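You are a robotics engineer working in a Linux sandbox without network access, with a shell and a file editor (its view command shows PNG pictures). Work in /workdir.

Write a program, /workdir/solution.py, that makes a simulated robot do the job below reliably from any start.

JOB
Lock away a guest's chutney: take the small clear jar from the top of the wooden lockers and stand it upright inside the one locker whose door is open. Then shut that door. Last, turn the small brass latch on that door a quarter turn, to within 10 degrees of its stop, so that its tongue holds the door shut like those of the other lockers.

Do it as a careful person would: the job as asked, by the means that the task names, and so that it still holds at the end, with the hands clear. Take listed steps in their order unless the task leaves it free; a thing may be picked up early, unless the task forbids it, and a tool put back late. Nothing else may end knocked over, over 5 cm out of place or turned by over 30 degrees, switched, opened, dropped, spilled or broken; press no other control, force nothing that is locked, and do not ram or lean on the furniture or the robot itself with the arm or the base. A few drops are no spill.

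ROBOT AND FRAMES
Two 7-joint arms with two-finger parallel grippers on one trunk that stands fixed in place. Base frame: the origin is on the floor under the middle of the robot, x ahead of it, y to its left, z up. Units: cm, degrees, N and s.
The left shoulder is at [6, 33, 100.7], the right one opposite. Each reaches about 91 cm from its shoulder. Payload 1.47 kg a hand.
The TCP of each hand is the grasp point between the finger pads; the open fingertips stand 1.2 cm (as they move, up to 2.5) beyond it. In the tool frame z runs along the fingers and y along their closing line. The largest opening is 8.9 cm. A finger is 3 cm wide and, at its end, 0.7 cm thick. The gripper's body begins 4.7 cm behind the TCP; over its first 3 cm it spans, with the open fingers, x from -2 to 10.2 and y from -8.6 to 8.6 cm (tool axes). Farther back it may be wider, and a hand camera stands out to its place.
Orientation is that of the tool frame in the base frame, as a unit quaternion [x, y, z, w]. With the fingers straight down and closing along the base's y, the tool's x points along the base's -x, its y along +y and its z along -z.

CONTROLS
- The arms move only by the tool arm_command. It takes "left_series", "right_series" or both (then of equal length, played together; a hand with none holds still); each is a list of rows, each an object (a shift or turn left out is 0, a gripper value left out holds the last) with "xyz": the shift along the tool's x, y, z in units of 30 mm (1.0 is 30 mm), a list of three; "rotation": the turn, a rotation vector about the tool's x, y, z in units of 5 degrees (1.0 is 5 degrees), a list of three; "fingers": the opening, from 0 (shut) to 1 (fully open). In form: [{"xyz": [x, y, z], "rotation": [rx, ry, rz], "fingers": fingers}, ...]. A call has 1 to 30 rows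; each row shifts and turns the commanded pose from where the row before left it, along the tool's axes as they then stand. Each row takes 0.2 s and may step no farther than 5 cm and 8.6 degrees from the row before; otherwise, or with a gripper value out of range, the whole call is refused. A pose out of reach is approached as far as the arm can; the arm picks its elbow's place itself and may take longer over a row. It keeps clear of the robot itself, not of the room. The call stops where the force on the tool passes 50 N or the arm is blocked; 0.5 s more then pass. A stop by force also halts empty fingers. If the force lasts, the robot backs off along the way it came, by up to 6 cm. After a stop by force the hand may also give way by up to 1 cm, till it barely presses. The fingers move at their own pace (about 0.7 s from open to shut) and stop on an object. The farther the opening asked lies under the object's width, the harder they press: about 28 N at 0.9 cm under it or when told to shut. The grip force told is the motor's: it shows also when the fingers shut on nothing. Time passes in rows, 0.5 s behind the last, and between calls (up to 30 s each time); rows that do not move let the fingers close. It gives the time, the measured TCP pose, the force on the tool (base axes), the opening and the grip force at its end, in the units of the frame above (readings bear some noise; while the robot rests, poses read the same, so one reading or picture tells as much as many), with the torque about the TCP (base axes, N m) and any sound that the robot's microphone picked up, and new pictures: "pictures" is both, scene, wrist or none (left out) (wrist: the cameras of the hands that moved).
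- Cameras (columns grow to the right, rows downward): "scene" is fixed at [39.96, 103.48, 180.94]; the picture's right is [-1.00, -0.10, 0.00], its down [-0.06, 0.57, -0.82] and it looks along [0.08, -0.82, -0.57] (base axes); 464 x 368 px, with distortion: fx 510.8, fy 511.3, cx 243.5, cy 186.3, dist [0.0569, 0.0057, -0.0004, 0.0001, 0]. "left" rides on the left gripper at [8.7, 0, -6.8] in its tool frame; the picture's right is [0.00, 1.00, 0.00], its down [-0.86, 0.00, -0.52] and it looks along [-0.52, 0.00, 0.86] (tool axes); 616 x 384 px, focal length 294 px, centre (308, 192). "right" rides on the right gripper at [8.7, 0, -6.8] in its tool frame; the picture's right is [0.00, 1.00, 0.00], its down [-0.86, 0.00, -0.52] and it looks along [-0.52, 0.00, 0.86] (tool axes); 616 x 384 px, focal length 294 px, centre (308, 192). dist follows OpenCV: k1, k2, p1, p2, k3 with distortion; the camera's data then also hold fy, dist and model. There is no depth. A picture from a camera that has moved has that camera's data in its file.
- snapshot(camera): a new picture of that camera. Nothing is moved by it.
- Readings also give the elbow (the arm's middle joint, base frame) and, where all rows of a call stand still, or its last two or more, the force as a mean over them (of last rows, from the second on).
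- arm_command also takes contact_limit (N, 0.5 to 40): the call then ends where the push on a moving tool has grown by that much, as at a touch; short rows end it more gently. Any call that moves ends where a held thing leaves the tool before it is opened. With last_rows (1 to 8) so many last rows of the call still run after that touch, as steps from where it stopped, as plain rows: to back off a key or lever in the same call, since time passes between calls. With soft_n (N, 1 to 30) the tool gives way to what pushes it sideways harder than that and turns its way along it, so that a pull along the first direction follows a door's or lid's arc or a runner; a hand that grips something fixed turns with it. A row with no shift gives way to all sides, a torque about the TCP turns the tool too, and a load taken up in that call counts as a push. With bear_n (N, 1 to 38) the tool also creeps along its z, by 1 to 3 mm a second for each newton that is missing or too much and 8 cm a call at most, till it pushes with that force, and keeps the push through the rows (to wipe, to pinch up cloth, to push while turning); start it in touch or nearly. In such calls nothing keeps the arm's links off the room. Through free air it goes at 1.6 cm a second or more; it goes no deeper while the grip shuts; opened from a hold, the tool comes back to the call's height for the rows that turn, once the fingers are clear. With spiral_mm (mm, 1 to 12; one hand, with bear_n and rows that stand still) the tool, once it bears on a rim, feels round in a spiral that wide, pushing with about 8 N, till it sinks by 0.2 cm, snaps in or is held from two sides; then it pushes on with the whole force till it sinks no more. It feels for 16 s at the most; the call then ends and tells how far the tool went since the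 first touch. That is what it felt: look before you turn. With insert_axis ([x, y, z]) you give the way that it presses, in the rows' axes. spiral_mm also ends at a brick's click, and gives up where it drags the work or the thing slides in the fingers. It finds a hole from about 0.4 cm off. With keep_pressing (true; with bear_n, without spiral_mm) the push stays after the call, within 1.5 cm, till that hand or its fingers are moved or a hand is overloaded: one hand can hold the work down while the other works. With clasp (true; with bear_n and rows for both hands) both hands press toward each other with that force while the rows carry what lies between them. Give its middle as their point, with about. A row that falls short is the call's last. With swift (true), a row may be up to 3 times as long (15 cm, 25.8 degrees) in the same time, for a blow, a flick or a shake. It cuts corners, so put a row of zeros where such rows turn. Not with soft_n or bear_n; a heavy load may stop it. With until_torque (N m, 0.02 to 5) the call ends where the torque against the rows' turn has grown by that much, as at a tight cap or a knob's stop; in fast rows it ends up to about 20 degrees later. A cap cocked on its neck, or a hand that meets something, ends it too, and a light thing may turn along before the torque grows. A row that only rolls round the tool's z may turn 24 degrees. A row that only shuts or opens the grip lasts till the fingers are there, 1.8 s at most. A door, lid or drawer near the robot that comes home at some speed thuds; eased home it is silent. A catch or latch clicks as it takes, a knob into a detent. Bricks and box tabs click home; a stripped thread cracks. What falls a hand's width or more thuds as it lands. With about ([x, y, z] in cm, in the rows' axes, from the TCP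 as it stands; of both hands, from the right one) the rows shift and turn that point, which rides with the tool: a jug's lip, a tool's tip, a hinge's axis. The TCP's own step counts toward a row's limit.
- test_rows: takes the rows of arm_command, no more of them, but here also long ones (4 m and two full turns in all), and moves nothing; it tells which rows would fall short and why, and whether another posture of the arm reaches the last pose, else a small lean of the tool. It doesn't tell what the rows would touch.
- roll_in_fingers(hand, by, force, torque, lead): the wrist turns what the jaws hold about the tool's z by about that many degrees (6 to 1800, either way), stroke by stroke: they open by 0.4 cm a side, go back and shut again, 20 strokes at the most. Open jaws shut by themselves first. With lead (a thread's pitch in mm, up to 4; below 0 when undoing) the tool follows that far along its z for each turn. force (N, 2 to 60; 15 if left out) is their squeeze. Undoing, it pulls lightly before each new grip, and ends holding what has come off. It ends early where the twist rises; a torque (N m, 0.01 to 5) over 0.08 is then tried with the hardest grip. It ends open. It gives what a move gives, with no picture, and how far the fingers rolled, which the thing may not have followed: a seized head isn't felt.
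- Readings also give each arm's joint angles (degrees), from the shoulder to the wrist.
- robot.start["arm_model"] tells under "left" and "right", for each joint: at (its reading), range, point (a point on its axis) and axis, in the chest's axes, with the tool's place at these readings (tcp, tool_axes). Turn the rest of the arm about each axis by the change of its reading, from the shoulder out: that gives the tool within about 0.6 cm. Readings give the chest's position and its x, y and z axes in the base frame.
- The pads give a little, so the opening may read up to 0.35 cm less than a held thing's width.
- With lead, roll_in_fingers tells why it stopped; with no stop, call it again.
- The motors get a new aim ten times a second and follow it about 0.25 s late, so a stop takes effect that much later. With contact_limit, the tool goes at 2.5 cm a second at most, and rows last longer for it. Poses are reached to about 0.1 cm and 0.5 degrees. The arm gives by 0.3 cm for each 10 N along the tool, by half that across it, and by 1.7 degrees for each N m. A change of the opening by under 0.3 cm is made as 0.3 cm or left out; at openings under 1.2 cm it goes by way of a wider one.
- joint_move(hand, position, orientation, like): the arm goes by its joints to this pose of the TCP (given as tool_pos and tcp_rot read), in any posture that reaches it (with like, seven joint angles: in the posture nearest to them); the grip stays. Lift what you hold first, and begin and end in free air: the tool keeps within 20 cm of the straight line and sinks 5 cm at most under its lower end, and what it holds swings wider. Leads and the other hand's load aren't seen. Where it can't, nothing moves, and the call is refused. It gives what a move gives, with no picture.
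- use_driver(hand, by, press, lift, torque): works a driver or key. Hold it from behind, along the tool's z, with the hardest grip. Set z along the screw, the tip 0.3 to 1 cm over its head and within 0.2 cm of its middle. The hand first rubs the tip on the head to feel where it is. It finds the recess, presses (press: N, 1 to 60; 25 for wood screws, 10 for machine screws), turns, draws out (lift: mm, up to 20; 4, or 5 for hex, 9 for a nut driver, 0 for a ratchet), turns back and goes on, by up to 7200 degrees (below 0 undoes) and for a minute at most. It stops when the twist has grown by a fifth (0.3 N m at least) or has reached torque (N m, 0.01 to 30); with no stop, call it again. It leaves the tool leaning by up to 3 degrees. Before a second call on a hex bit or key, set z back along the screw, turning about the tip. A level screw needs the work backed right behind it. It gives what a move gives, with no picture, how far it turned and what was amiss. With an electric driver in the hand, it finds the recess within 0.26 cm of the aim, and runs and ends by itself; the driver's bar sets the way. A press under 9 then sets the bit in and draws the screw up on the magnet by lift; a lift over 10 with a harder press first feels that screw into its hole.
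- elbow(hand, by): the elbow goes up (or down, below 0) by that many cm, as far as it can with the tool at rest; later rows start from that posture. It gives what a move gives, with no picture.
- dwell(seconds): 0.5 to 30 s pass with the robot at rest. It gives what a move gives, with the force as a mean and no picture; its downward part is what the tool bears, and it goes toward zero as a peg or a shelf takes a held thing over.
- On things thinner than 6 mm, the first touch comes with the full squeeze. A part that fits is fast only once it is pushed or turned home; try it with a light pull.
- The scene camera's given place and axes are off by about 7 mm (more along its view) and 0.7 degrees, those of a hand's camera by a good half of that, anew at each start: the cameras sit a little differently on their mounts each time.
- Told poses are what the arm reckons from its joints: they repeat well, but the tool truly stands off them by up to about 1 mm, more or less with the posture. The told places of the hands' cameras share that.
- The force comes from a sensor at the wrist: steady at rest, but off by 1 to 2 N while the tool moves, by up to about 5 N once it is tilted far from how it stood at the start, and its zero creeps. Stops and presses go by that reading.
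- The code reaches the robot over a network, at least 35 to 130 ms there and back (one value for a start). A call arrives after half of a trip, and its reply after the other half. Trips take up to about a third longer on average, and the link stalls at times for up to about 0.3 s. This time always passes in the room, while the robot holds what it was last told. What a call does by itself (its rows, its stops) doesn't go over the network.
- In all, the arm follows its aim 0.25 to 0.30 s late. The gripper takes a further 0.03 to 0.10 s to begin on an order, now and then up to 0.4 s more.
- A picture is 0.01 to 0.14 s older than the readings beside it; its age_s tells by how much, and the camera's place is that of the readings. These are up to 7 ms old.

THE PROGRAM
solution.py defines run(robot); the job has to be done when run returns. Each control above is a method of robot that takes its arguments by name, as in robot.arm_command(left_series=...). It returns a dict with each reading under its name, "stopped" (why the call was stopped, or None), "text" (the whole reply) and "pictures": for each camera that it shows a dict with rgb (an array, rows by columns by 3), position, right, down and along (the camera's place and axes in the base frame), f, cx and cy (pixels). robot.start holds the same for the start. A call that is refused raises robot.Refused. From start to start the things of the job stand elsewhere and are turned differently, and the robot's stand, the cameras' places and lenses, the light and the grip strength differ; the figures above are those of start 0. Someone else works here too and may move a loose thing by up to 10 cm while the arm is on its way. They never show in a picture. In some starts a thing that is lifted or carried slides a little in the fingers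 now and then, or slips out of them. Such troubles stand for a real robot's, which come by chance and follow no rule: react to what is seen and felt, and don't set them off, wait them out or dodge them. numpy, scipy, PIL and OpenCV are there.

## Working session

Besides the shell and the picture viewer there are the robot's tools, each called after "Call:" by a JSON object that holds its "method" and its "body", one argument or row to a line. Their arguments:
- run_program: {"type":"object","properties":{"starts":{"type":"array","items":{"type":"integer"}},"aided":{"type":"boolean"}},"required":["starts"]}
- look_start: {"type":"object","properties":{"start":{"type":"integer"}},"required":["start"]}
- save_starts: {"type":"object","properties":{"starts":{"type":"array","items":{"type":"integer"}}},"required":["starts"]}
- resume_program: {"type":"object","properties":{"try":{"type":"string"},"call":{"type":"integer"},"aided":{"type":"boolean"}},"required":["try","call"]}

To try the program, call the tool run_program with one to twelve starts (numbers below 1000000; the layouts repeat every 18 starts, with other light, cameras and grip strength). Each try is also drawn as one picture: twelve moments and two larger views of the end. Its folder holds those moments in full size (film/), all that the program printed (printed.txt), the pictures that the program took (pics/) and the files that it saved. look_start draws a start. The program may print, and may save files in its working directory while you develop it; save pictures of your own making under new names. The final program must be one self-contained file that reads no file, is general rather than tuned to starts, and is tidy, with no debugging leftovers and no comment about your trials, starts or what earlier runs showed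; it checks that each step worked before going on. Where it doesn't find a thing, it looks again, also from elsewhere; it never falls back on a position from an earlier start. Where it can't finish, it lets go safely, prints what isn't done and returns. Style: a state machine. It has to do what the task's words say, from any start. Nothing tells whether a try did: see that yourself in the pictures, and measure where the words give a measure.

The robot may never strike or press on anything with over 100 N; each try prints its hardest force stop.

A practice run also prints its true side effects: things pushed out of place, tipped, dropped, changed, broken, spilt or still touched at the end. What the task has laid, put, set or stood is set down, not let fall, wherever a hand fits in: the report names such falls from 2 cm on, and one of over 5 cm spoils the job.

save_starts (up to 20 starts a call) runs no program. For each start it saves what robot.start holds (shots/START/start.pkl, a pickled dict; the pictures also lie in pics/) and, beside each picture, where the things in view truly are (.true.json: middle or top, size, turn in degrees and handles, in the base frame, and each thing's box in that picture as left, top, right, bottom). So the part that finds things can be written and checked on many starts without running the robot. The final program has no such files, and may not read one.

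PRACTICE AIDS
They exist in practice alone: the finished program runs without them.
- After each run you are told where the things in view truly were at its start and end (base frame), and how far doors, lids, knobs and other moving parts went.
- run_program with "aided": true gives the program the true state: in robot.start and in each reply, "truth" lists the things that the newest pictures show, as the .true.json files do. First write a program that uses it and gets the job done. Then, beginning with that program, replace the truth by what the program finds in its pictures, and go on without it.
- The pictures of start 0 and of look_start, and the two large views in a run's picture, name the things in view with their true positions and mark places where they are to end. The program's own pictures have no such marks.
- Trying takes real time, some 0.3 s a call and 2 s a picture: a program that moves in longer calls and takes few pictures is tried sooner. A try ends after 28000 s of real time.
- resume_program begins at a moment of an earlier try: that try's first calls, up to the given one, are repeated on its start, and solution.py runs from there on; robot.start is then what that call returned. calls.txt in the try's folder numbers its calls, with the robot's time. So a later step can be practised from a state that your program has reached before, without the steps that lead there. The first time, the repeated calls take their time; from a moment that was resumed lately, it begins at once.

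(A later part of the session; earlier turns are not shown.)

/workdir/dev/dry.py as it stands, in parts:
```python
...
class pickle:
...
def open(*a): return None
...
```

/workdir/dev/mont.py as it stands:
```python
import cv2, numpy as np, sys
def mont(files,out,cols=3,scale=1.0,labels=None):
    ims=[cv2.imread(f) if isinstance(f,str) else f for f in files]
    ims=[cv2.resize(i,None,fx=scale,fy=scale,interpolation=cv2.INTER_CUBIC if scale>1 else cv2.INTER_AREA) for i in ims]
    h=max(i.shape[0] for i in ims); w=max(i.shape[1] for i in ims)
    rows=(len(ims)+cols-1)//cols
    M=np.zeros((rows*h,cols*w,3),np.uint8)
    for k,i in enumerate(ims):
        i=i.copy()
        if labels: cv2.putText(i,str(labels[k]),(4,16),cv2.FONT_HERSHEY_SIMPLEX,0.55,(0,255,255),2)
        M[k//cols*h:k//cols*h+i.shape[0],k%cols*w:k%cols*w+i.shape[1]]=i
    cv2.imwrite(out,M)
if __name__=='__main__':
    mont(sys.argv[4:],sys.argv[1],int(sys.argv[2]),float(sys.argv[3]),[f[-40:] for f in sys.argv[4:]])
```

```bash
cd /workdir; cat src/b_planning.py src/c_paths.py
```

```text
def box_distance(points, boxes):
    """Distance from each point to the nearest of some boxes that lie along the axes."""
    x, y, z = (np.ascontiguousarray(points[..., i], np.float32) for i in range(3))
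    nearest = np.full(x.shape, np.inf, np.float32)
    for x0, x1, y0, y1, z0, z1 in np.asarray(boxes, np.float32):
        gaps = (np.maximum(np.maximum(low - v, v - high), 0) for v, low, high in ((x, x0, x1), (y, y0, y1), (z, z0, z1)))
        np.minimum(nearest, sum(gap * gap for gap in gaps), out=nearest)
    return np.sqrt(nearest)


def ball_gap(centres, radii, others, other_radii):
    """The least gap between two sets of balls, for each posture."""
    a, b = centres.astype(np.float32), others.astype(np.float32)
    square = (a * a).sum(-1)[..., None] + (b * b).sum(-1)[..., None, :] - 2 * a @ np.swapaxes(b, -1, -2)
    reach = (radii[:, None] + other_radii).astype(np.float32)
    return (np.sqrt(np.maximum(square, 0)) - reach).min((-1, -2))


@dataclass(frozen=True)
class Space:
    """What a moving arm has to keep clear of, and the shape of its hand."""
    lockers: Lockers
    things: tuple = ()          # (x, y, foot z, radius, height) in the lockers' frame
    other_arm: tuple = None     # centres and radii of its balls
    opening: float = 8.9
    jar: object = None          # for each candidate, how far below the pads the foot of a held jar hangs
    touching: bool = False      # the finger pads are meant to touch something
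    wary: bool = False          # loose things may stand anywhere on top of the lockers

    def solids(self):
        y = self.lockers.hinge[1]
        front, back, right, left, _, _ = CARCASS
        boxes = [(0, back, right, left, 0, SHELF_Z), (front, WALL_X, right, left, TOP_Z - 1.8, TOP_Z),
                 (0, back, right, y - 28.8, 0, TOP_Z), (front, back, y - 0.9, left, 0, TOP_Z),
                 (back, WALL_X, right, left, 0, TOP_Z), (WALL_X, 200, -300, 300, 0, 300),
                 (KEY_CHEST[0] - 1.7, *KEY_CHEST[1:]), (KEY_CHEST[0] - 4.3, back, -77, -51, 112, 143), *ROOM]
        if self.wary:
            boxes.append((front, back, right, left, TOP_Z, TOP_Z + TIN_HEIGHT))
        if self.lockers.bay:
            boxes.append((0, back, y + 0.4, left, 0, TOP_Z))
        for bay in range(3):
            knobs = LATCH_Y - BAY * bay
            boxes.append((-2.6, 0, knobs - 2, knobs + 2, 0, 65 if bay == self.lockers.bay else 95))
        return boxes

    def clearance(self, arm, q, swing=None, candidates=0):
        """The least gap to the room and to the rest of the robot, for each posture."""
        fingers = finger_balls(self.opening)[:4 if self.touching else 8]
        load = [] if self.jar is None else [(0, 0, GRIP_DEPTH, JAR_RADIUS + 0.3)] * 3
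        centres, radii = arm.balls(q, np.array([*PALM, *fingers, *load]))
        if load:
            centres[:, -3:, 2] += [2.6, 4.9, 7.2] - self.jar[candidates, None]
        link = np.r_[arm.ball_link, np.full(len(radii) - len(arm.ball_link), 6)]
        moving, size = centres[:, link > 0], radii[link > 0]
        local = self.lockers.from_base(moving)
        swing = np.broadcast_to(self.lockers.swing if swing is None else swing, len(q))
        on_door = (local - self.lockers.hinge) @ turn_z(-swing)
        fittings = (-2.6, 3.4, LATCH_Y - 1.5, LATCH_Y + 1.5, 81, 94.5)
        gap = np.minimum(box_distance(local, self.solids()), box_distance(on_door, [DOOR, fittings]))
        gap = np.minimum(gap, box_distance(moving, TRUNK) - 1.5)
        for x, y, foot, radius, height in self.things:
            aside = np.maximum(np.hypot(local[..., 0] - x, local[..., 1] - y) - radius, 0)
            gap = np.minimum(gap, np.hypot(aside, np.maximum(np.abs(local[..., 2] - foot - height / 2) - height / 2, 0)))
        gap = (gap - size).min(1)
        for near, far in ((link <= 1, link >= 4), (link == 2, link >= 5), (link == 3, link == 6)):
            gap = np.minimum(gap, ball_gap(centres[:, near], radii[near], centres[:, far], radii[far]) - 1)
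        if self.other_arm is not None:
            gap = np.minimum(gap, ball_gap(moving, size, *self.other_arm) - 2)
        return gap


@dataclass
class Leg:
    """A stretch of hand poses for many candidates, [candidate, step, 6], and the space it runs through."""
    poses: np.ndarray
    space: Space
    swings: np.ndarray = None   # the door's angle at each step, where the hand moves it
    slack: float = 0.0          # clearance that this leg may do without


@dataclass
class Plan:
    """An arm, the posture to begin in, and the choices that shape its path."""
    arm: Arm
    q: np.ndarray
    choices: np.ndarray
    cost: float
    clearance: float


def line(a, b, steps):
    """Evenly spaced poses after a, up to b."""
    a, b = np.broadcast_arrays(a, b)
    return a[..., None, :] + np.linspace(0, 1, steps + 1)[1:, None] * (b - a)[..., None, :]


def rehearse(arm, q, legs):
    """Run postures along their legs. Gives each one's least clearance and its cost (infinite if it fails)."""
    q, count = q.copy(), len(q)
    alive, least, cost = np.arange(count), np.full(count, np.inf), np.zeros(count)
    worst, steps = np.zeros(count), sum(leg.poses.shape[1] for leg in legs)
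    for leg in legs:
        for k in range(leg.poses.shape[1]):
            if not len(alive):
                return least, np.full(count, np.inf)
            new, missed = arm.reach(q[alive], *leg.space.lockers.tool_pose(leg.poses[alive, k]), rounds=3)
            jump = np.abs(new - q[alive]).max(1)
            spare = np.minimum(new - arm.range[:, 0], arm.range[:, 1] - new).min(1)
            gap = leg.space.clearance(arm, new, None if leg.swings is None else leg.swings[k], alive) + leg.slack
            strain = (np.maximum(0, 20 - spare) / 5) ** 2 + (np.maximum(0, jump - 12) / 4) ** 2
            strain += (np.maximum(0, 50 - new[:, 3]) / 6) ** 2 + np.maximum(0, 5 - gap) ** 2
            q[alive], least[alive] = new, np.minimum(least[alive], gap)
            cost[alive] += strain / steps
            worst[alive] = np.maximum(worst[alive], strain)
            alive = alive[(missed < 0.1) & (jump < 35) & (spare > 3) & (gap > -1.0)]
    total = np.full(count, np.inf)
    total[alive] = (cost + 0.5 * worst)[alive]
    return least, total


def search(arm, q_now, space, task, rng, need, count=900):
    """Sample choices and postures, then refine the best. Gives the plans with enough clearance, best first."""
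    low, high = np.array(task.bounds, float).T
    choices, q, cost, least = np.zeros((0, len(low))), np.zeros((0, 7)), np.zeros(0), np.zeros(0)
    for spread in (None, None, 0.2, 0.1, 0.05):
        if spread is None or not len(cost):
            fresh = rng.uniform(low, high, (count, len(low)))
            seeds = rng.uniform([-150, -60, -150, 40, -150, -70, -150], [150, 90, 150, 150, 150, 150, 150], (count, 7))
            seeds[::5] = q_now + rng.normal(0, 15, seeds[::5].shape)
        else:
            parents = rng.integers(min(len(cost), 25), size=count // 3)
            fresh = np.clip(choices[parents] + rng.normal(0, spread, (len(parents), len(low))) * (high - low), low, high)
            seeds = q[parents] + rng.normal(0, 120 * spread, (len(parents), 7))
        first = task.legs(space, fresh)[0]
        seeds, missed = arm.reach(seeds, *first.space.lockers.tool_pose(first.poses[:, 0]), rounds=22)
        fresh, seeds = fresh[missed < 0.1], seeds[missed < 0.1]
        if not len(fresh):
            continue
        gaps, costs = rehearse(arm, seeds, task.legs(space, fresh))
        costs = costs + task.liking(fresh) + np.abs(seeds - q_now).sum(1) / 200 + 10 * np.maximum(0, need - gaps)
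        choices, q, cost, least = (np.concatenate(pair) for pair in ((choices, fresh), (q, seeds), (cost, costs), (least, gaps)))
        order = np.argsort(cost)[:min(40, np.isfinite(cost).sum())]
        choices, q, cost, least = choices[order], q[order], cost[order], least[order]
    return [Plan(arm, *row) for row in zip(q, choices, cost, least) if row[3] >= need]


def route(arm, space, start, goal, rng, margin=4.0, allowed=None):
    """Postures between which the joints can move evenly from start to goal, or None (two trees that meet)."""
    ends = np.array([start, goal])
    end_gaps = space.clearance(arm, ends)

    def free(a, b):
        """The share of the way from a to b that is clear; the margin shrinks toward a tight start or goal."""
        q = line(a, b, 1 + int(np.linalg.norm(b - a) / 3.0))
        need = np.minimum(margin, (end_gaps - 0.3 + np.linalg.norm(q[:, None] - ends, axis=2) / 15).min(1))
        good = space.clearance(arm, q) >= need
        if allowed is not None:
            good &= allowed(q)
        return 1.0 if good.all() else np.argmin(good) / len(q)

    def grow(tree, target, reach):
        near = int(np.argmin(np.linalg.norm(np.array([node for node, _ in tree]) - target, axis=1)))
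        a = tree[near][0]
        b = a + (target - a) * min(1, reach / (np.linalg.norm(target - a) + 1e-9))
        share = free(a, b)
        if share > 0:
            tree.append((a + share * (b - a), near))
        return share

    def branch(tree):
        nodes, k = [], len(tree) - 1
        while k is not None:
            node, k = tree[k]
            nodes.append(node)
        return nodes

    if free(start, goal) == 1:
        return [start, goal]
    trees = [(start, None)], [(goal, None)]
    for attempt in range(1500):
        one, other = trees[attempt % 2], trees[1 - attempt % 2]
        target = start + rng.uniform() * (goal - start) + rng.normal(0, 25 + attempt / 15, 7)
        target = np.clip(target, arm.range[:, 0] + 6, arm.range[:, 1] - 6)
        if grow(one, target, 60) > 0 and grow(other, one[-1][0], 1000) == 1:
            path = branch(trees[0])[::-1] + branch(trees[1])[1:]
            path = [path[0], *(q for a, b in zip(path, path[1:]) for q in line(a, b, 1 + int(np.linalg.norm(b - a) / 25)))]
            short = [0]
            while short[-1] < len(path) - 1:
                k = short[-1]
                short.append(next((j for j in range(len(path) - 1, k + 1, -1) if free(path[k], path[j]) == 1), k + 1))
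            return [path[k] for k in short]
    return None


STANDOFF, APPROACH_STEPS, CARRY, GRIP_DEPTH, LATCH_OPENING = 13.0, 5, 3.0, 0.6, 3.0


@dataclass(frozen=True)
class Grip:
    """A way to take the jar: the pads' height above its foot at low and steep pitch, its width there, the opening."""
    heights: tuple
    width: float
    opening: float

    def height(self, pitch):
        return np.interp(pitch, [15, 45], self.heights)

    def pose(self, foot, heading, pitch, roll=0.0):
        """The hand's pose when it holds a jar whose foot is at that place."""
        x, y, z = np.moveaxis(np.asarray(foot, float), -1, 0)
        return along(columns(x, y, z + self.height(pitch), heading, pitch, roll), -GRIP_DEPTH)


BY_WALL, BY_WALL_NARROWLY, BY_LID = Grip((5.2, 6.2), 6.2, 8.9), Grip((5.2, 6.2), 6.2, 7.7), Grip((9.0, 9.3), 5.4, 7.2)


def along(poses, distance):
    """Hand poses moved along their fingers."""
    moved = np.array(poses, float)
    moved[..., :3] += hand_axes(*np.moveaxis(moved[..., 3:], -1, 0))[..., 2] * np.asarray(distance, float)[..., None]
    return moved


def raised(poses, height):
    return poses + columns(0, 0, height, 0, 0, 0)


def carrying(space, grip, pitch):
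    """The space for a hand that holds the jar."""
    return replace(space, opening=grip.width, jar=grip.height(pitch))


def look_legs(space, target, choices):
    """A pose from which the hand's camera looks at the target."""
    heading, dip, distance = choices.T
    camera = along(columns(*target, heading, dip, 0), -distance)[:, :3]
    pitch = dip - CAMERA_DIP
    return [Leg(columns(*(camera - hand_axes(heading, pitch, 0 * pitch) @ CAMERA).T, heading, pitch, 0)[:, None],
                replace(space, wary=True), slack=-2.0)]


def fetch_legs(space, grip, jar, heading, pitch, roll=0.0):
    """Stop above and before the jar, close in along the fingers, and lift it."""
    hold = grip.pose(jar, heading, pitch, roll)
    ready = along(hold, -STANDOFF)
    lookout = raised(ready, np.maximum(0, TOP_Z + 17.5 - ready[:, 2]))
    space = replace(space, opening=grip.opening)
    return [Leg(lookout[:, None], replace(space, wary=True), slack=-1.0),
            Leg(np.concatenate([line(lookout, along(hold, -9), 2), line(along(hold, -9), hold, APPROACH_STEPS - 2)], 1), space, slack=0.6),
            Leg(raised(hold, CARRY)[:, None], replace(space, opening=grip.width), slack=0.6)]


def release_legs(space, grip, down):
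    """Touch down, and draw the open hand off the jar."""
    return [Leg(down[:, None], replace(space, opening=grip.width), slack=0.8),
            Leg(line(down, raised(along(down, -8), 1), 2), replace(space, opening=grip.opening), slack=0.8)]


def shift_legs(space, grip, jar, choices):
    """Fetch the jar and set it down on another spot on top of the lockers."""
    heading, pitch, flipped, spot_x, spot_y, rise = choices.T
    roll = 180 * np.round(flipped)
    legs = fetch_legs(space, grip, jar, heading, pitch, roll)
    lifted = legs[-1].poses[:, -1]
    down = grip.pose(columns(spot_x, spot_y, TOP_Z), heading, pitch, roll)
    away, over = raised(lifted, rise) - [1.5, 0, 0, 0, 0, 0], raised(down, CARRY + rise)
    held = carrying(space, grip, pitch)
    return [*legs, Leg(line(lifted, away, 3), held, slack=1.4), Leg(line(away, over, 6), held, slack=0.6),
            Leg(line(over, raised(down, CARRY), 3), held, slack=0.6), *release_legs(space, grip, down)]


def stow_legs(space, grip, jar, choices):
    """Fetch the jar, draw it out over the front, lower it, set it down in the locker, and bring the hand out."""
    heading, pitch, heading_in, depth, side, rise, drift = choices.T
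    legs = fetch_legs(space, grip, jar, heading, pitch)
    lifted = legs[-1].poses[:, -1]
    middle = space.lockers.hinge[1] - 14.8 + side
    front = columns(-6.5, middle - 0.5 * np.tan(np.radians(heading_in)) * (depth + 6.5), SHELF_Z + CARRY + 2)
    down, before = grip.pose(columns(depth, middle, SHELF_Z), heading_in, pitch), grip.pose(front, heading_in, pitch)
    facing = np.radians(heading)
    free = lifted + columns(-3 * np.cos(facing), -3 * np.sin(facing), rise, 0, 0, 0)
    run = np.maximum(free[:, 0] - before[:, 0], 0)
    out = free + columns(-run, run * drift, 0, (heading_in - heading) / 2, 0, 0)
    above = raised(before, TOP_Z - SHELF_Z - CARRY - 4)
    held = carrying(space, grip, pitch)
    legs += [Leg(line(lifted, free, 3), held, slack=1.4), Leg(line(free, out, 6), held),
             Leg(np.concatenate([line(out, above, 6), line(above, before, 6)], 1), held),
             Leg(line(before, raised(down, CARRY), 5), held), *release_legs(space, grip, down)]
    return [*legs, Leg(line(legs[-1].poses[:, -1], raised(before, 2), 3), legs[-1].space)]


def push_poses(lockers, swings, choices, gap=0.0):
    """Poses in which the shut fingertips stand that far off the door's outer face, as it swings."""
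    radius, slant_open, slant_shut, pitch_open, pitch_shut, roll = (c[:, None] for c in choices.T)
    share = np.clip(swings / max(lockers.swing, 30.0), 0, 1)
    slant, pitch = slant_shut + share * (slant_open - slant_shut), pitch_shut + share * (pitch_open - pitch_shut)
    axes = hand_axes(slant, pitch, roll + 0 * pitch)
    corners = np.array([(x, y, 2.4) for x in (-0.9, 0.9) for y in (-0.6, 0.6)])
    lead = (axes[..., 0, :] @ corners.T).max(-1)
    tcp = columns(-lead - gap, -radius - 2.4 * axes[..., 1, 2], DOOR[5] - 2.8 - 2.4 * axes[..., 2, 2])
    tcp = np.einsum("kab,nkb->nka", turn_z(-swings), tcp) + lockers.hinge
    return np.concatenate([tcp, columns(slant - swings, pitch, roll)], -1)


def shut_legs(space, choices):
    """Come in behind the door, sweep it shut, and draw back."""
    lockers = space.lockers
    fist = replace(space, opening=0.0)
    swings = np.linspace(lockers.swing, 0, 15)
    arc = push_poses(lockers, swings, choices)
    behind = push_poses(lockers, swings[:1], choices, gap=4.0)[:, 0]
    off = push_poses(lockers, swings[-1:], choices, gap=4.0)[:, 0]
    ready = along(behind, -5)
    return [Leg(ready[:, None], fist, slack=-1.5), Leg(line(ready, behind, 2), fist),
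            Leg(arc, replace(fist, touching=True), swings),
            Leg(np.stack([off, along(off, -5)], 1), fist, np.zeros(2))]


def latch_poses(latch, turns, tilt, flipped, gap=0.0):
    """Poses of a hand that holds the latch's wing as it is turned, the fingertips that far short of their place.

    The hand may be tilted in the plane of the wing, so the pads stay flat on it.
    """
    upright = hand_axes(0 * tilt, tilt, 180.0 * np.round(flipped))
    axes = Rotation.from_euler("x", -np.asarray(turns, float), degrees=True).as_matrix() @ upright[:, None]
    lean = np.radians(np.abs(tilt))[:, None]
    tips = columns(-0.5 - 0.6 * np.sin(lean) - gap, latch[0], latch[1])
    tcp = tips - 2.45 * axes[..., 2] + (0.6 * axes[..., 2] * [0, 1, 1]) / np.cos(lean)[..., None]
    heading, pitch = np.degrees(np.arctan2(axes[..., 1, 2], axes[..., 0, 2])), np.degrees(np.arcsin(-axes[..., 2, 2]))
    rolled = np.swapaxes(hand_axes(heading, pitch, 0 * pitch), -1, -2) @ axes
    roll = np.degrees(np.unwrap(np.arctan2(rolled[..., 1, 0], rolled[..., 0, 0])))
    return np.concatenate([tcp, columns(heading, pitch, roll)], -1)


def latch_legs(space, latch, choices):
    """Close in on the latch, turn it with some travel to spare, and draw back."""
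    tilt, flipped, standoff = choices.T
    arc = latch_poses(latch, np.linspace(0, 102, 11), tilt, flipped)
    ready = along(arc[:, 0], -standoff)
    narrow = replace(space, opening=LATCH_OPENING)
    busy = replace(narrow, touching=True)
    return [Leg(ready[:, None], narrow), Leg(line(ready, arc[:, 0], 2), busy, slack=1.0),
            Leg(arc[:, 1:], busy, slack=1.0), Leg(line(arc[:, -2], along(arc[:, -2], -standoff), 2), busy, slack=1.0)]


@dataclass(frozen=True)
class Task:
    """A family of paths: legs(space, choices), the range of each choice, and a cost for choices less liked."""
    legs: object
    bounds: tuple
    liking: object


def look_task(target, heading):
    return Task(lambda space, c: look_legs(space, target, c), ((-70, 70), (25, 80), (30, 55)),
                lambda c: ((c[:, 0] - heading) / 12) ** 2 + ((c[:, 1] - 50) / 15) ** 2 + ((c[:, 2] - 45) / 8) ** 2)


def stow_task(grip, jar, _):
    return Task(lambda space, c: stow_legs(space, grip, jar, c), ((-75, 75), (14, 48), (-35, 35), (10, 15.5), (-4, 4), (0, 12), (-1, 1)),
                lambda c: ((c[:, 1] - 24) / 12) ** 2 + ((c[:, 3] - 14) / 5) ** 2 + (c[:, 4] / 6) ** 2 + c[:, 5] / 6)


def shift_task(grip, jar, things):
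    """Spots with room for the open hand on both sides are liked best."""
    def liking(c):
        room = np.min([np.abs(c[:, 4] - y) for y in (KEY_CHEST[3] - 4, *(thing[1] for thing in things))], 0)
        return np.maximum(0, 17 - room) ** 2 / 3 + c[:, 5] / 6 + 2 * np.round(c[:, 2])

    return Task(lambda space, c: shift_legs(space, grip, jar, c), ((-90, 90), (20, 90), (0, 1), (9, 13), (-38, -6), (0, 12)), liking)


def shut_task():
    return Task(shut_legs, ((16, 26), (-60, 60), (-45, 45), (10, 80), (10, 65), (-180, 180)),
                lambda c: ((c[:, 0] - 23) / 6) ** 2 + (c[:, 2] / 45) ** 2 + ((c[:, 4] - 30) / 40) ** 2)


def latch_task(pivot):
    return Task(lambda space, c: latch_legs(space, pivot, c), ((-30, 30), (0, 1), (3.5, 7)),
                lambda c: np.abs(c[:, 0]) / 2 + np.round(c[:, 1]) + (7 - c[:, 2]) / 2)


def rest_posture(arm, lockers, q_now):
    """A folded posture near the present one that leaves the room before the open locker to the other arm."""
    shapes = [(-20, 0, 60, 0, 120), (-12, 0, 35, 0, 130), (-35, 0, 80, 0, 130)]
    q = np.array([(turn, *shape, np.clip(q_now[6], -150, 150)) for turn in range(-160, 161, 10) for shape in shapes], float)
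    centres, radii = arm.balls(q, np.vstack([PALM, finger_balls(8.9)]))
    beyond_elbow = np.r_[arm.ball_link, np.full(len(radii) - len(arm.ball_link), 6)] > 2
    y = lockers.hinge[1]
    work = box_distance(lockers.from_base(centres[:, beyond_elbow]), [(-40, 25, y - 45, y + 20, 70, 145)]).min(1)
    inward = (centres[:, beyond_elbow, 1] * np.sign(arm.point[0, 1])).min(1)
    worth = np.minimum(work, 15) + np.minimum(inward, 22) / 2 + 4 * np.minimum(Space(lockers).clearance(arm, q), 9)
    return q[np.argmax(worth - np.abs(q - q_now).sum(1) / 60)]
```

```bash
cd /workdir; cat src/d_vision.py src/d_wthings.py
```

```text
class View:
    """One picture as a pinhole camera sees it, with maps of the colours that matter."""

    def __init__(self, camera, picture, mounts, robot_balls, open_hand=None):
        self.camera, self.mounts, self.robot_balls = camera, mounts, robot_balls
        self.open_hand = open_hand      # the pose of the camera's own hand, if its fingers stand wide open
        self.told = np.array(picture["position"], float), np.array([picture[k] for k in ("right", "down", "along")], float).T
        self.focal = np.array([picture["f"], picture.get("fy", picture["f"])], float)
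        self.centre = np.array([picture["cx"], picture["cy"]], float)
        rgb = picture["rgb"].astype(np.float32)
        if picture.get("dist") is not None:
            lens = np.block([[np.diag(self.focal), self.centre[:, None]], [np.array([[0, 0, 1]])]])
            maps = cv2.initUndistortRectifyMap(lens, np.array(picture["dist"], float), None, lens, rgb.shape[1::-1], cv2.CV_32FC1)
            rgb = cv2.remap(rgb, *maps, cv2.INTER_LINEAR, borderMode=cv2.BORDER_REPLICATE)
        self.rgb = cv2.GaussianBlur(rgb, (0, 0), 0.8)
        self.size = np.array(rgb.shape[1::-1])
        r, g, b = np.moveaxis(self.rgb, -1, 0)
        self.wood = ramp((r - g - 0.6 * np.maximum(g - b, 0)) / (r + g + 10), 0.03, 0.13)
        self.yellow = ramp((np.minimum(r, 1.15 * g) - b - 1.2 * np.abs(r - 1.2 * g)) / (r + g + 20), 0.17, 0.27)
        self.brass = ramp((g - b) / (r + 15), 0.15, 0.3)
        self.green = ramp((g - np.maximum(r, b)) / (g + 15), 0.06, 0.18)
        self.black = (1 - self.wood) * ramp(-g, -100, -70)

    def place(self):
        """The camera's position and axes, corrected for how it sits on its mount."""
        (position, axes), mount = self.told, self.mounts[self.camera]
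        return position + axes @ mount[:3], axes @ Rotation.from_rotvec(mount[3:], degrees=True).as_matrix()

    def project(self, points):
        position, axes = self.place()
        local = (points - position) @ axes
        return local[..., :2] / np.maximum(local[..., 2:], 1e-3) * self.focal + self.centre

    def rays(self, pixels):
        position, axes = self.place()
        x, y = np.moveaxis((pixels - self.centre) / self.focal, -1, 0)
        return position, unit(columns(x, y, 1) @ axes.T)

    def framed(self, pixels, margin=3):
        return ((pixels >= margin) & (pixels < self.size - margin)).all(-1)

    def robot_distance(self, pixels):
        """How far off the robot stands in the way at these pixels (infinite where it doesn't)."""
        origin, rays = self.rays(pixels)
        centres, radii = self.robot_balls
        offsets = centres - origin
        apart = np.linalg.norm(offsets, axis=1) > radii + 1.5
        ahead = rays @ offsets[apart].T
        hit = (ahead > 0) & ((offsets[apart] ** 2).sum(1) - ahead ** 2 < (radii[apart] + 0.3) ** 2)
        return np.min([np.where(hit, ahead, np.inf).min(-1), *(pierce(origin, rays, box) for box in TRUNK)], 0)

    def edges(self, pixels, normals, inside, reach):
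        """Where, along each normal, the colour `inside` ends; and for which of them such an edge is there."""
        steps = np.arange(-reach - 3, reach + 4)
        places = (pixels[:, None] + steps[:, None] * normals[:, None]).astype(np.float32)
        rgb, colour = (cv2.remap(image, places, None, cv2.INTER_LINEAR, borderMode=cv2.BORDER_REPLICATE) for image in (self.rgb, inside))
        slope = np.linalg.norm(rgb[:, 2:] - rgb[:, :-2], axis=2)[:, 1:-1]
        drop = (colour[:, :-6] - colour[:, 6:]).clip(0)
        rows = np.arange(len(pixels))
        best = 1 + np.argmax(slope[:, 1:-1] * drop * np.exp(-(steps[3:-3] / reach) ** 2), 1)
        before, peak, after = (slope[rows, best + k] for k in (-1, 0, 1))
        offset = steps[best + 2] + (after - before) / (2 * (2 * peak - before - after).clip(1e-3))
        found = (drop[rows, best - 1] > 0.5) & (peak >= np.maximum(before, after))
        return pixels + offset.clip(-reach, reach)[:, None] * normals, found


def ramp(values, low, high):
    return np.clip((values - low) / (high - low), 0, 1).astype(np.float32)


def soften(gaps, scale):
    """Misfits shrunk so that the stray ones count for little."""
    return np.sign(gaps) * scale * np.sqrt(np.log1p((gaps / scale) ** 2))


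def pierce(origins, rays, box):
    """How far along each ray it enters a box (infinite if it misses)."""
    near, far = 0, np.inf
    for k in range(3):
        pace = 1 / (rays[..., k] + 1e-9)
        a, b = (box[2 * k] - origins[..., k]) * pace, (box[2 * k + 1] - origins[..., k]) * pace
        near, far = np.maximum(near, np.minimum(a, b)), np.minimum(far, np.maximum(a, b))
    return np.where(near < far, near, np.inf)


def moved_box(box, y, z):
    return tuple(np.add(box, (0, 0, y, y, z, z)))


def furniture(lockers):
    """What is seen of the furniture, as (box, is it wood, is it on the open door)."""
    parts = [(box, True, False) for box in (CARCASS, KEY_CHEST, PLINTH)]
    for bay in range(3):
        for row in range(3):
            swings = bay == lockers.bay and row == 0
            y = 0 if swings else -BAY * bay
            parts += [(moved_box(DOOR, y, -ROW * row), True, swings), (moved_box(LABEL, y, -ROW * row), False, swings)]
    return parts


def cast(lockers, view, pixels):
    """Whether the furniture shows wood at these pixels, and how far off it is."""
    origin, rays = view.rays(pixels)
    origin, rays = lockers.from_base(origin), rays @ turn_z(lockers.yaw)
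    swung = (origin - lockers.hinge) @ turn_z(-lockers.swing), rays @ turn_z(-lockers.swing)
    parts = furniture(lockers)
    distances = np.array([pierce(*(swung if swings else (origin, rays)), box) for box, _, swings in parts])
    nearest = distances.min(0)
    return np.array([wood for _, wood, _ in parts])[distances.argmin(0)] & np.isfinite(nearest), nearest


def box_edges(box, spacing):
    """Points along a box's edges, and the edge's direction at each."""
    limits = np.reshape(box, (3, 2))
    points, directions = [], []
    for k, (low, high) in enumerate(limits):
        count = int(np.ceil((high - low) / spacing - 0.1))
        spans = list(limits)
        spans[k] = low + (np.arange(count) + 0.5) * (high - low) / max(count, 1)
        points.append(np.stack(np.meshgrid(*spans), -1).reshape(-1, 3))
        directions.append(np.tile(np.eye(3)[k], (len(points[-1]), 1)))
    return np.vstack(points), np.vstack(directions)


def rim(view, points, directions, covers):
    """Picks the points that lie on a thing's outline; gives their numbers, pixels and outward normals."""
    pixels = view.project(points)
    chosen = np.flatnonzero(view.framed(pixels))
    pixels = pixels[chosen]
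    normals = unit(view.project(points[chosen] + 0.01 * directions[chosen]) - pixels + 1e-12)[:, ::-1] * [1, -1]
    side = covers(pixels - 0.7 * normals).astype(int) - covers(pixels + 0.7 * normals)
    return chosen[side != 0], pixels[side != 0], (normals * side[:, None])[side != 0]


def placed(lockers, points, on_door):
    return lockers.to_base(np.where(on_door[:, None], lockers.on_door(points), points))


def wood_outline(lockers, view, reach):
    """The furniture's visible outline: its points, which are on the door, the normals, the edges seen, and which were."""
    pieces = [(*box_edges(box, 2.0 if wood else 0.9), swings) for box, wood, swings in furniture(lockers)]
    points, directions = (np.vstack([piece[k] for piece in pieces]) for k in (0, 1))
    on_door = np.concatenate([np.full(len(p), swings) for p, _, swings in pieces])
    spots = placed(lockers, points, on_door)
    chosen, pixels, normals = rim(view, spots, placed(lockers, points + directions, on_door) - spots,
                                  lambda pixels: cast(lockers, view, pixels)[0])
    distance = np.linalg.norm(spots[chosen] - view.place()[0], axis=1)
    open_view = np.minimum(cast(lockers, view, pixels)[1] + 0.5, view.robot_distance(pixels)) > distance
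    chosen, pixels, normals = chosen[open_view], pixels[open_view], normals[open_view]
    if not len(chosen):
        return points[chosen], on_door[chosen], normals, pixels, np.zeros(0, bool)
    return points[chosen], on_door[chosen], normals, *view.edges(pixels, normals, view.wood, reach)


def finger_outline(view, reach):
    """The outline of the open fingers' ends: its points, the normals, the edges seen, and which were."""
    tcp, axes = view.open_hand
    boxes = FINGER, (*FINGER[:2], -FINGER[3], -FINGER[2], *FINGER[4:])
    points, directions = (np.vstack(part) for part in zip(*(box_edges(box, 0.2) for box in boxes)))
    near_end = points[:, 2] > -1
    points, directions = points[near_end] @ axes.T + tcp, directions[near_end] @ axes.T

    def covers(pixels):
        origin, rays = view.rays(pixels)
        return np.isfinite([pierce((origin - tcp) @ axes, rays @ axes, box) for box in boxes]).any(0)

    chosen, pixels, normals = rim(view, points, directions, covers)
    return points[chosen], normals, *view.edges(pixels, normals, view.black, reach)


def guess_lockers(views, rng):
    """The lockers' rough place and open door: where the furniture's silhouette covers the wood best."""
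    def samples(pitch):
        for view in views:
            pixels = np.mgrid[pitch // 2:view.size[0]:pitch, pitch // 2:view.size[1]:pitch].reshape(2, -1).T
            pixels = pixels[np.isinf(view.robot_distance(pixels))]
            origin, rays = view.rays(pixels)
            yield origin, rays.astype(np.float32), 2.5 * view.wood[pixels[:, 1], pixels[:, 0]] - 1.5

    def score(guesses, sampled):
        x, y, yaw, bay, swing = guesses.T
        turn, swung, total = turn_z(yaw).astype(np.float32), turn_z(-swing).astype(np.float32), 0
        for origin, rays, worth in sampled:
            origins, rays = (origin - columns(x, y, 0)[:, None]).astype(np.float32) @ turn, rays @ turn
            distance = np.minimum(pierce(origins, rays, (0, *CARCASS[1:])), pierce(origins, rays, KEY_CHEST))
            if swing.any():
                hinges = columns(0, -BAY * bay, 0)[:, None].astype(np.float32)
                distance = np.minimum(distance, pierce((origins - hinges) @ swung, rays @ swung, DOOR))
            total = total + np.isfinite(distance) @ worth
        return total

    stands = np.mgrid[30:95:7, -60:135:7, :1].reshape(3, -1).T
    turns = [columns(*(stands @ turn_z(yaw).T)[:, :2].T, yaw, 0, 0) for yaw in range(-180, 180, 10)]
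    sparse, dense = list(samples(26)), list(samples(14))
    best = np.vstack(turns)[np.argsort(-np.concatenate([score(guesses, sparse) for guesses in turns]))[:40]]
    for spread in (1.0, 1.0, 0.6, 0.4, 0.25, 0.15):
        fresh = best[rng.integers(len(best), size=400)]
        shake = rng.normal(0, spread, fresh.shape) * [3, 3, 4, 0, 12]
        fresh[:, :2] = np.einsum("nab,nb->na", turn_z(shake[:, 2])[:, :2, :2], fresh[:, :2])
        fresh += shake
        anew = rng.random(len(fresh)) < (0.8 if spread == 1 else 0.2)
        fresh[anew, 3:] = columns(rng.integers(3, size=anew.sum()), rng.uniform(10, 120, anew.sum()))
        guesses = np.vstack([best, fresh])
        best = guesses[np.argsort(-score(guesses, dense))[:20]]
    x, y, yaw, bay, swing = best[0]
    return Lockers(x, y, yaw, int(bay), swing)


def fit_lockers(lockers, views, reaches):
    """Lay the outlines of furniture and fingers on the pictures' edges. Corrects the cameras' mounts too."""
    mounts = views[0].mounts
    play = np.concatenate([MOUNT_PLAY[camera == "scene"] for camera in mounts])

    def adopt(values):
        mounts.update(zip(list(mounts), values[4:].reshape(-1, 6)))
        return Lockers(*values[:3], lockers.bay, values[3])

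    for reach in reaches:
        woodwork = [(view, *(part[found] for part in parts)) for view in views
                    for *parts, found in [wood_outline(lockers, view, reach)]]
        fingers = [(view, *(part[found] for part in parts)) for view in views if view.open_hand
                   for *parts, found in [finger_outline(view, reach)]]

        def misfit(values):
            trial = adopt(values)
            outlines = [(view, placed(trial, points, on_door), *rest) for view, points, on_door, *rest in woodwork] + fingers
            gaps = np.concatenate([((view.project(points) - seen) * normals).sum(1) for view, points, normals, seen in outlines])
            return np.r_[soften(gaps, reach / 4) / 2, values[4:] / play]

        start = np.r_[lockers.x, lockers.y, lockers.yaw, lockers.swing, np.concatenate(list(mounts.values()))]
        lockers = adopt(least_squares(misfit, start, max_nfev=12).x)
    return lockers


def agreement(lockers, views):
    """The shares of the whole outline, and of the door's, that lie on edges of the pictures."""
    hits, door = [], []
    for view in views:
        points, on_door, normals, seen, found = wood_outline(lockers, view, 4)
        hits.append(found & (np.abs(((view.project(placed(lockers, points, on_door)) - seen) * normals).sum(1)) < 1.5))
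        door.append(hits[-1][on_door])
    return tuple(part.sum() / max(len(part), least) for part, least in ((np.concatenate(hits), 300), (np.concatenate(door), 30)))
def drum(radius, low, high):
    """Points round both ends of a cylinder along z."""
    angles = np.linspace(0, 2 * np.pi, 48, endpoint=False)
    return np.vstack([columns(radius * np.cos(angles), radius * np.sin(angles), z) for z in (low, high)])


def blobs(colour):
    """The middles of the largest patches of a colour."""
    _, _, stats, middles = cv2.connectedComponentsWithStats((colour > 0.5).astype(np.uint8))
    areas = stats[1:, cv2.CC_STAT_AREA]
    return middles[1:][np.argsort(-areas)[:min(8, (areas >= 30).sum())]]


def on_plane(view, pixel, point, normal=UP):
    origin, ray = view.rays(pixel)
    return origin + ray * ((point - origin) @ normal) / (ray @ normal)


def fit_lid(view, foot, height_play):
    """Lay an upright jar's lid on a yellow patch. Gives the jar's foot and the share of the outline that fits."""
    lid = drum(LID_RADIUS, JAR_HEIGHT - LID_HEIGHT, JAR_HEIGHT)
    height = foot[2]
    for share in (0.6, 0.4, 0.2, 0.1, 0.05):
        pixels = view.project(foot + lid)
        radius = np.ptp(pixels, axis=0).max() / 2
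        if not 4 < radius < 300:
            return foot, 0.0
        ring = cv2.convexHull(pixels.astype(np.float32), returnPoints=False)[:, 0]
        pixels, reach = pixels[ring], max(3, int(share * radius))
        normals = unit(np.roll(pixels, -1, 0) - np.roll(pixels, 1, 0))[:, ::-1] * [1, -1]
        seen, found = view.edges(pixels, normals, view.yellow, reach)
        found &= view.framed(seen)

        def gaps(place):
            return ((view.project(place + lid[ring]) - seen) * normals).sum(1)[found]

        foot = least_squares(lambda place: np.r_[soften(gaps(place), reach / 4), (place[2] - height) / height_play], foot).x
    return foot, (np.abs(gaps(foot)) < 1 + 0.02 * radius).sum() / max(view.framed(pixels).sum(), 0.5 * len(ring))


def find_jar(lockers, views, level):
    """Where the jar stands upright at that level of the furniture, from the nearest good sight of it; or None."""
    sights = []
    for view in views:
        for middle in blobs(view.yellow):
            foot = on_plane(view, middle, UP * (level + JAR_HEIGHT - LID_HEIGHT / 2)) * [1, 1, 0] + UP * level
            if over_lockers(lockers, foot):
                foot, fit = fit_lid(view, foot, 0.05)
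                if fit > 0.5 and abs(foot[2] - level) < 0.6:
                    sights.append((np.linalg.norm(foot - view.place()[0]) / fit, *lockers.from_base(foot)[:2], level))
    return np.array(min(sights)[1:]) if sights else None


def over_lockers(lockers, point):
    x, y, _ = lockers.from_base(point)
    return -2 < x < WALL_X + 4 and CARCASS[2] - 4 < y < CARCASS[3] + 4


def match(view, solids, inside, outside, reach):
    """Shift the silhouette of some convex solids to where it holds most of `inside` and has least of `outside` round it.

    Gives the shift in pixels and its score, which is 1 at best.
    """
    outlines = [view.project(solid) for solid in solids]
    low, high = np.floor(np.vstack(outlines).min(0)).astype(int) - 7, np.ceil(np.vstack(outlines).max(0)).astype(int) + 7
    if (high - low).max() > 600:
        return np.zeros(2), 0.0
    shape = np.zeros((high - low)[::-1], np.uint8)
    for outline in outlines:
        cv2.fillConvexPoly(shape, cv2.convexHull(np.round((outline - low) * 16).astype(np.int32)), 1, shift=4)
    border = cv2.dilate(shape, np.ones((11, 11), np.uint8)) - shape
    window = np.mgrid[low[0] - reach:high[0] + reach, low[1] - reach:high[1] + reach].T.astype(np.float32)
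    distance = np.linalg.norm(np.vstack(solids).mean(0) - view.place()[0])
    unhidden = (view.robot_distance(window[::4, ::4]) > distance).astype(np.float32)
    visible = view.framed(window, 0) * cv2.resize(unhidden, window.shape[1::-1], interpolation=cv2.INTER_NEAREST)

    def mean(colour, mask):
        mask = mask.astype(np.float32)
        seen = cv2.matchTemplate(visible, mask, cv2.TM_CCORR)
        total = cv2.matchTemplate(visible * cv2.remap(colour, window.copy(), None, cv2.INTER_NEAREST), mask, cv2.TM_CCORR)
        return total / np.maximum(seen, 0.5 * mask.sum())

    _, score, _, place = cv2.minMaxLoc(mean(inside, shape) - mean(outside, border))
    return np.array(place, float) - reach, score


def find_tin(lockers, views):
    """Where the green tin stands on top of the lockers, from the nearest good sight of it; or None."""
    tin, sights = drum(TIN_RADIUS, -TIN_HEIGHT / 2, TIN_HEIGHT / 2), []
    for view in views:
        for pixel in blobs(cv2.dilate(view.green, np.ones((5, 5), np.uint8)))[:2]:
            middle, score = on_plane(view, pixel, UP * (TOP_Z + TIN_HEIGHT / 2)), 0.0
            for reach in (5.0, 2.0, 1.0):
                distance = np.linalg.norm(middle - view.place()[0])
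                if not over_lockers(lockers, middle) or distance < 12:
                    break
                shift, score = match(view, [middle + tin], 0.4 * view.green + 0.6 - 1.2 * view.wood, view.green,
                                     int(reach * view.focal[0] / distance) + 1)
                middle = on_plane(view, view.project(middle) + shift, middle)
            else:
                pixels = view.project(middle + tin)
                if score > 0.5 and (view.framed(pixels) & (view.robot_distance(pixels) > distance)).mean() > 0.75:
                    sights.append((distance, *lockers.from_base(middle)[:2], TOP_Z))
    return np.array(min(sights)[1:]) if sights else None


def find_latch(lockers, view, pivot):
    """The latch near that pivot (Y, Z) on the shut door: its pivot, and how far it is turned from upright; or None."""
    corners = np.stack(np.meshgrid(*np.reshape(WING, (3, 2))), -1).reshape(-1, 3)
    rose = drum(ROSE_RADIUS, 0.0, 0.2)[:, ::-1]
    place, sights = np.array([0.0, *pivot]), []
    reach = int(1.5 * view.focal[0] / np.linalg.norm(lockers.to_base(place) - view.place()[0]))
    for turned in range(-15, 111, 3):
        wing = Rotation.from_euler("x", -turned, degrees=True).apply(corners)
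        shift, score = match(view, [lockers.to_base(place + solid) for solid in (wing, rose)], view.brass, view.brass, reach)
        sights.append((score, turned, *shift))
    score, turned, *shift = max(sights)
    middle = lockers.to_base(place - [0.5, 0, 0])
    found = lockers.from_base(on_plane(view, view.project(middle) + shift, middle, turn_z(lockers.yaw)[:, 0]))
    return (found[1:], turned) if score > 0.55 else None
```

```bash
cd /workdir; ls runs/010_start2 runs/010_start2/pics runs/010_start2/film; cat runs/010_start2/printed.txt; cat runs/010_start2/calls.txt | cut -c1-200 | tail -15; python3 - <<'P'
import pickle,numpy as np
log=pickle.load(open('runs/010_start2/log.pkl','rb'))
for i,(n,k,r) in enumerate(log):
    if i>=18:
        print(i,n,{a:(len(b) if isinstance(b,list) else b) for a,b in k.items()}); print('   ',r['text'][:900].replace('\n',' | '))
P
```

```text
runs/010_start2:
calls.txt
film
film.png
log.pkl
pics
printed.txt
solution.py

runs/010_start2/film:
00_0s.png
01_8s.png
02_8s.png
03_13s.png
04_13s.png
05_18s.png
06_18s.png
07_24s.png
08_24s.png
09_29s.png
10_29s.png
11_30s.png

runs/010_start2/pics:
000_left.json
000_left.png
000_right.json
000_right.png
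000_scene.json
000_scene.png
012_scene.json
012_scene.png
013_right.json
013_right.png
015_right.json
015_right.png
017_right.json
017_right.png
019_right.json
019_right.png
022_right.json
022_right.png
024_right.json
024_right.png
027_right.json
027_right.png
== survey call 1 t 0.0
Lockers at (57.2, 18.0), turned 0.1; door 1 is open by 85.
== seek call 1 t 0.0
Jar at [  9.4 -24.9] on the lockers.
== fetch call 1 t 0.0
   plan right [45.17 21.59 11.   13.03  0.86  3.09 -0.77] [ 16.38 -19.4   -4.36 121.11  66.72  32.74 -77.85] 6.7 2.2
== carry call 23 t 26.7
   hold [  9.31 -25.21 114.19] [ 0.04  0.01 -0.11] 0.88 6.12
   STOPPED 25 arm_command stopped in row 3 (right hand): the held thing left the tool; the commanded pose is now the measured one 29.1
Setback in trying to carry the jar: the right hand ended 0.1 cm short (stopped in row 3 (right hand): the held thing left the tool; the commanded pose is now the measured one).
Setback in letting go: the right hand ended 2.5 cm short (out of reach).
== give_up call 27 t 30.2
Not done: the jar is not in the locker; the door is not shut; the latch is not turned.
12 19.7 s arm_command
13 19.8 s snapshot
14 21.1 s arm_command
15 21.1 s snapshot
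16 22.2 s arm_command
17 22.3 s snapshot
18 23.6 s arm_command
19 23.6 s snapshot
20 24.8 s arm_command
21 24.8 s snapshot
22 26.7 s arm_command
23 27.7 s arm_command
24 27.7 s snapshot
25 29.1 s arm_command
26 30.2 s arm_command
18 arm_command {'right_series': 2}
    time: 23.6 | left_tool_pos: [10.62, 59.17, 140.67] | left_tcp_rot: [0.859, -0.482, -0.056, -0.165] | left_contact_force: [0.8, 0.1, -0.6] | left_torque: [0.02, 0.13, 0.0] | left_opening: 8.89 | left_grasp_force: 0.1 | left_joint angles: [-75.1, -20.1, -2.2, 60.1, -1.8, 119.9, -137.0] | left_elbow: [4.49, 28.09, 129.98] | right_tool_pos: [64.62, -8.89, 112.32] | right_tcp_rot: [0.763, 0.319, 0.518, -0.218] | right_contact_force: [-1.7, -2.3, -1.0] | right_torque: [0.16, -0.23, 0.0] | right_opening: 8.89 | right_grasp_force: 0.0 | right_joint angles: [23.7, 0.6, -4.2, 113.9, 91.4, 24.0, -101.6] | right_elbow: [11.19, -31.12, 129.9] | right joints allow a turn about the tool's z of: [270.0, -70.0] | chest position: [-0.01, 0.0, 100.71] | chest axes: [[1.0, 0.0, 0.0], [0.0, 1.0, 0.0], [0.0, 0.0, 1.0]]
19 snapshot {'camera': 'right'}
    taken
20 arm_command {'right_series': 2}
    time: 24.8 | left_tool_pos: [10.6, 59.16, 140.67] | left_tcp_rot: [0.859, -0.482, -0.056, -0.165] | left_contact_force: [0.5, 0.3, -0.1] | left_torque: [-0.03, 0.1, -0.01] | left_opening: 8.89 | left_grasp_force: 0.1 | left_joint angles: [-75.1, -20.1, -2.2, 60.1, -1.8, 119.9, -137.0] | left_elbow: [4.49, 28.09, 129.98] | right_tool_pos: [66.61, -7.11, 111.21] | right_tcp_rot: [0.762, 0.315, 0.523, -0.214] | right_contact_force: [-1.8, -2.6, -0.9] | right_torque: [0.16, -0.25, 0.03] | right_opening: 8.89 | right_grasp_force: 0.1 | right_joint angles: [24.4, 5.7, -3.3, 109.2, 95.3, 22.3, -104.5] | right_elbow: [13.51, -29.89, 129.29] |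 right joints allow a turn about the tool's z of: [280.0, -70.0] | chest position: [-0.02, 0.0, 100.71] | chest axes: [[1.0, 0.0, 0.0001], [0.0, 1.0, 0.0], [-0.0001, 0.0, 1.0]]
21 snapshot {'camera': 'right'}
    taken
22 arm_command {'right_series': 4}
    time: 26.7 | left_tool_pos: [10.62, 59.17, 140.67] | left_tcp_rot: [0.859, -0.482, -0.056, -0.165] | left_contact_force: [0.8, 0.3, -0.2] | left_mean force: [0.66, 0.42, -0.28] | left_torque: [-0.03, 0.14, 0.0] | left_opening: 8.89 | left_grasp_force: 0.0 | left_joint angles: [-75.1, -20.1, -2.2, 60.1, -1.8, 119.9, -137.0] | left_elbow: [4.49, 28.09, 129.98] | right_tool_pos: [66.61, -7.1, 111.22] | right_tcp_rot: [0.764, 0.316, 0.52, -0.216] | right_contact_force: [-1.6, -2.1, -0.9] | right_mean force: [-1.73, -2.14, -0.93] | right_torque: [0.16, -0.3, -0.02] | right_opening: 6.12 | right_grasp_force: 27.5 | right_joint angles: [24.4, 5.7, -3.4, 109.2, 94.1, 22.3, -103.3] | right_elbow: [13.51, -29.89, 129.29] | right joints allow a turn about the tool's z of: [280.0, -70.0] | chest position: [-0.01, 0.0, 100.71] | chest axes: [[1.0, 0.0, 0.0], [0.0, 1.0, 0.0], [0.0, 0.0, 1.0]]
23 arm_command {'right_series': 2}
    time: 27.7 | left_tool_pos: [10.62, 59.17, 140.67] | left_tcp_rot: [0.859, -0.482, -0.056, -0.165] | left_contact_force: [0.9, 0.1, -0.1] | left_torque: [0.0, 0.15, 0.0] | left_opening: 8.89 | left_grasp_force: 0.1 | left_joint angles: [-75.1, -20.1, -2.2, 60.1, -1.8, 119.9, -137.0] | left_elbow: [4.49, 28.09, 129.98] | right_tool_pos: [66.51, -7.16, 114.19] | right_tcp_rot: [0.764, 0.319, 0.519, -0.214] | right_contact_force: [-2.1, -2.4, -2.6] | right_torque: [0.16, -0.26, -0.02] | right_opening: 6.12 | right_grasp_force: 28.7 | right_joint angles: [24.5, 4.0, -3.5, 107.9, 86.3, 22.4, -95.3] | right_elbow: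 [12.81, -30.32, 129.59] | right joints allow a turn about the tool's z of: [270.0, -80.0] | chest position: [-0.01, 0.0, 100.71] | chest axes: [[1.0, 0.0, -0.0001], [0.0, 1.0, 0.0], [0.0001, 0.0, 1.0]]
24 snapshot {'camera': 'right'}
    taken
25 arm_command {'right_series': 3}
    time: 29.1 | left_tool_pos: [10.63, 59.16, 140.67] | left_tcp_rot: [0.859, -0.482, -0.056, -0.165] | left_contact_force: [0.6, 0.1, -0.1] | left_torque: [-0.01, 0.11, -0.01] | left_opening: 8.89 | left_grasp_force: 0.0 | left_joint angles: [-75.1, -20.1, -2.2, 60.1, -1.8, 119.9, -137.0] | left_elbow: [4.49, 28.09, 129.98] | right_tool_pos: [64.37, -9.18, 117.47] | right_tcp_rot: [0.764, 0.317, 0.519, -0.217] | right_contact_force: [-2.0, -2.0, -2.5] | right_torque: [0.1, -0.22, -0.05] | right_opening: 5.15 | right_grasp_force: 27.2 | right_joint angles: [23.6, -2.4, -4.2, 111.4, 79.5, 24.3, -88.5] | right_elbow: [9.79, -31.8, 130.19] | right joints allow a turn about the tool's z of: [260.0, -80.0] | chest position: [-0.01, 0.0, 100.71] | chest axes: [[1.0, 0.0, 0.0], [0.0, 1.0, 0.0], [0.0, 0.0, 1.0]] | stopped in row 3 (right hand): the held thing left the tool; the commanded pose is now the measured one
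26 arm_command {'right_series': 3}
    time: 30.2 | left_tool_pos: [10.52, 59.14, 140.69] | left_tcp_rot: [0.859, -0.482, -0.056, -0.166] | left_contact_force: [0.5, 0.5, -0.1] | left_torque: [-0.05, 0.09, 0.0] | left_opening: 8.89 | left_grasp_force: 0.0 | left_joint angles: [-75.1, -20.1, -2.2, 60.1, -1.8, 119.9, -137.0] | left_elbow: [4.49, 28.09, 129.98] | right_tool_pos: [66.42, -7.35, 116.79] | right_tcp_rot: [0.752, 0.313, 0.536, -0.22] | right_contact_force: [-5.9, -5.2, 21.2] | right_torque: [0.42, -0.31, 0.04] | right_opening: 5.15 | right_grasp_force: 27.5 | right_joint angles: [24.1, 2.8, -3.4, 106.9, 86.9, 23.0, -95.2] | right_elbow: [12.19, -30.59, 129.72] | right joints allow a turn about the tool's z of: [270.0, -80.0] | chest position: [-0.07, 0.0, 100.7] | chest axes: [[1.0, 0.0, 0.0006], [0.0, 1.0, 0.0001], [-0.0006, -0.0001, 1.0]]
```

```bash
cd /workdir; ls runs/010_start2/pics; python3 dev/mont.py dev/a.png 2 1 runs/010_start2/pics/022_right.png runs/010_start2/pics/024_right.png runs/010_start2/pics/027_right.png runs/010_start2/film/11_30s.png; python3 - <<'P'
import pickle,numpy as np
log=pickle.load(open('runs/010_start2/log.pkl','rb'))
for i,(n,k,r) in enumerate(log):
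    if i>=21:
        print(i,n,[ (t.get('name'),{a:b for a,b in t.items() if a in('middle','top','turn','tilt')}) for t in r.get('truth',[]) if 'jar' in str(t.get('name'))] if isinstance(r.get('truth'),list) else r.get('truth'))
P
```

```text
000_left.json
000_left.png
000_right.json
000_right.png
000_scene.json
000_scene.png
012_scene.json
012_scene.png
013_right.json
013_right.png
015_right.json
015_right.png
017_right.json
017_right.png
019_right.json
019_right.png
022_right.json
022_right.png
024_right.json
024_right.png
027_right.json
027_right.png
21 snapshot [('chutney jar', {'tilt': 0})]
22 arm_command [('chutney jar', {'tilt': 0})]
23 arm_command [('chutney jar', {'tilt': 1})]
24 snapshot [('chutney jar', {'tilt': 1})]
25 arm_command [('chutney jar', {'tilt': 1})]
26 arm_command [('chutney jar', {'tilt': 6})]
```

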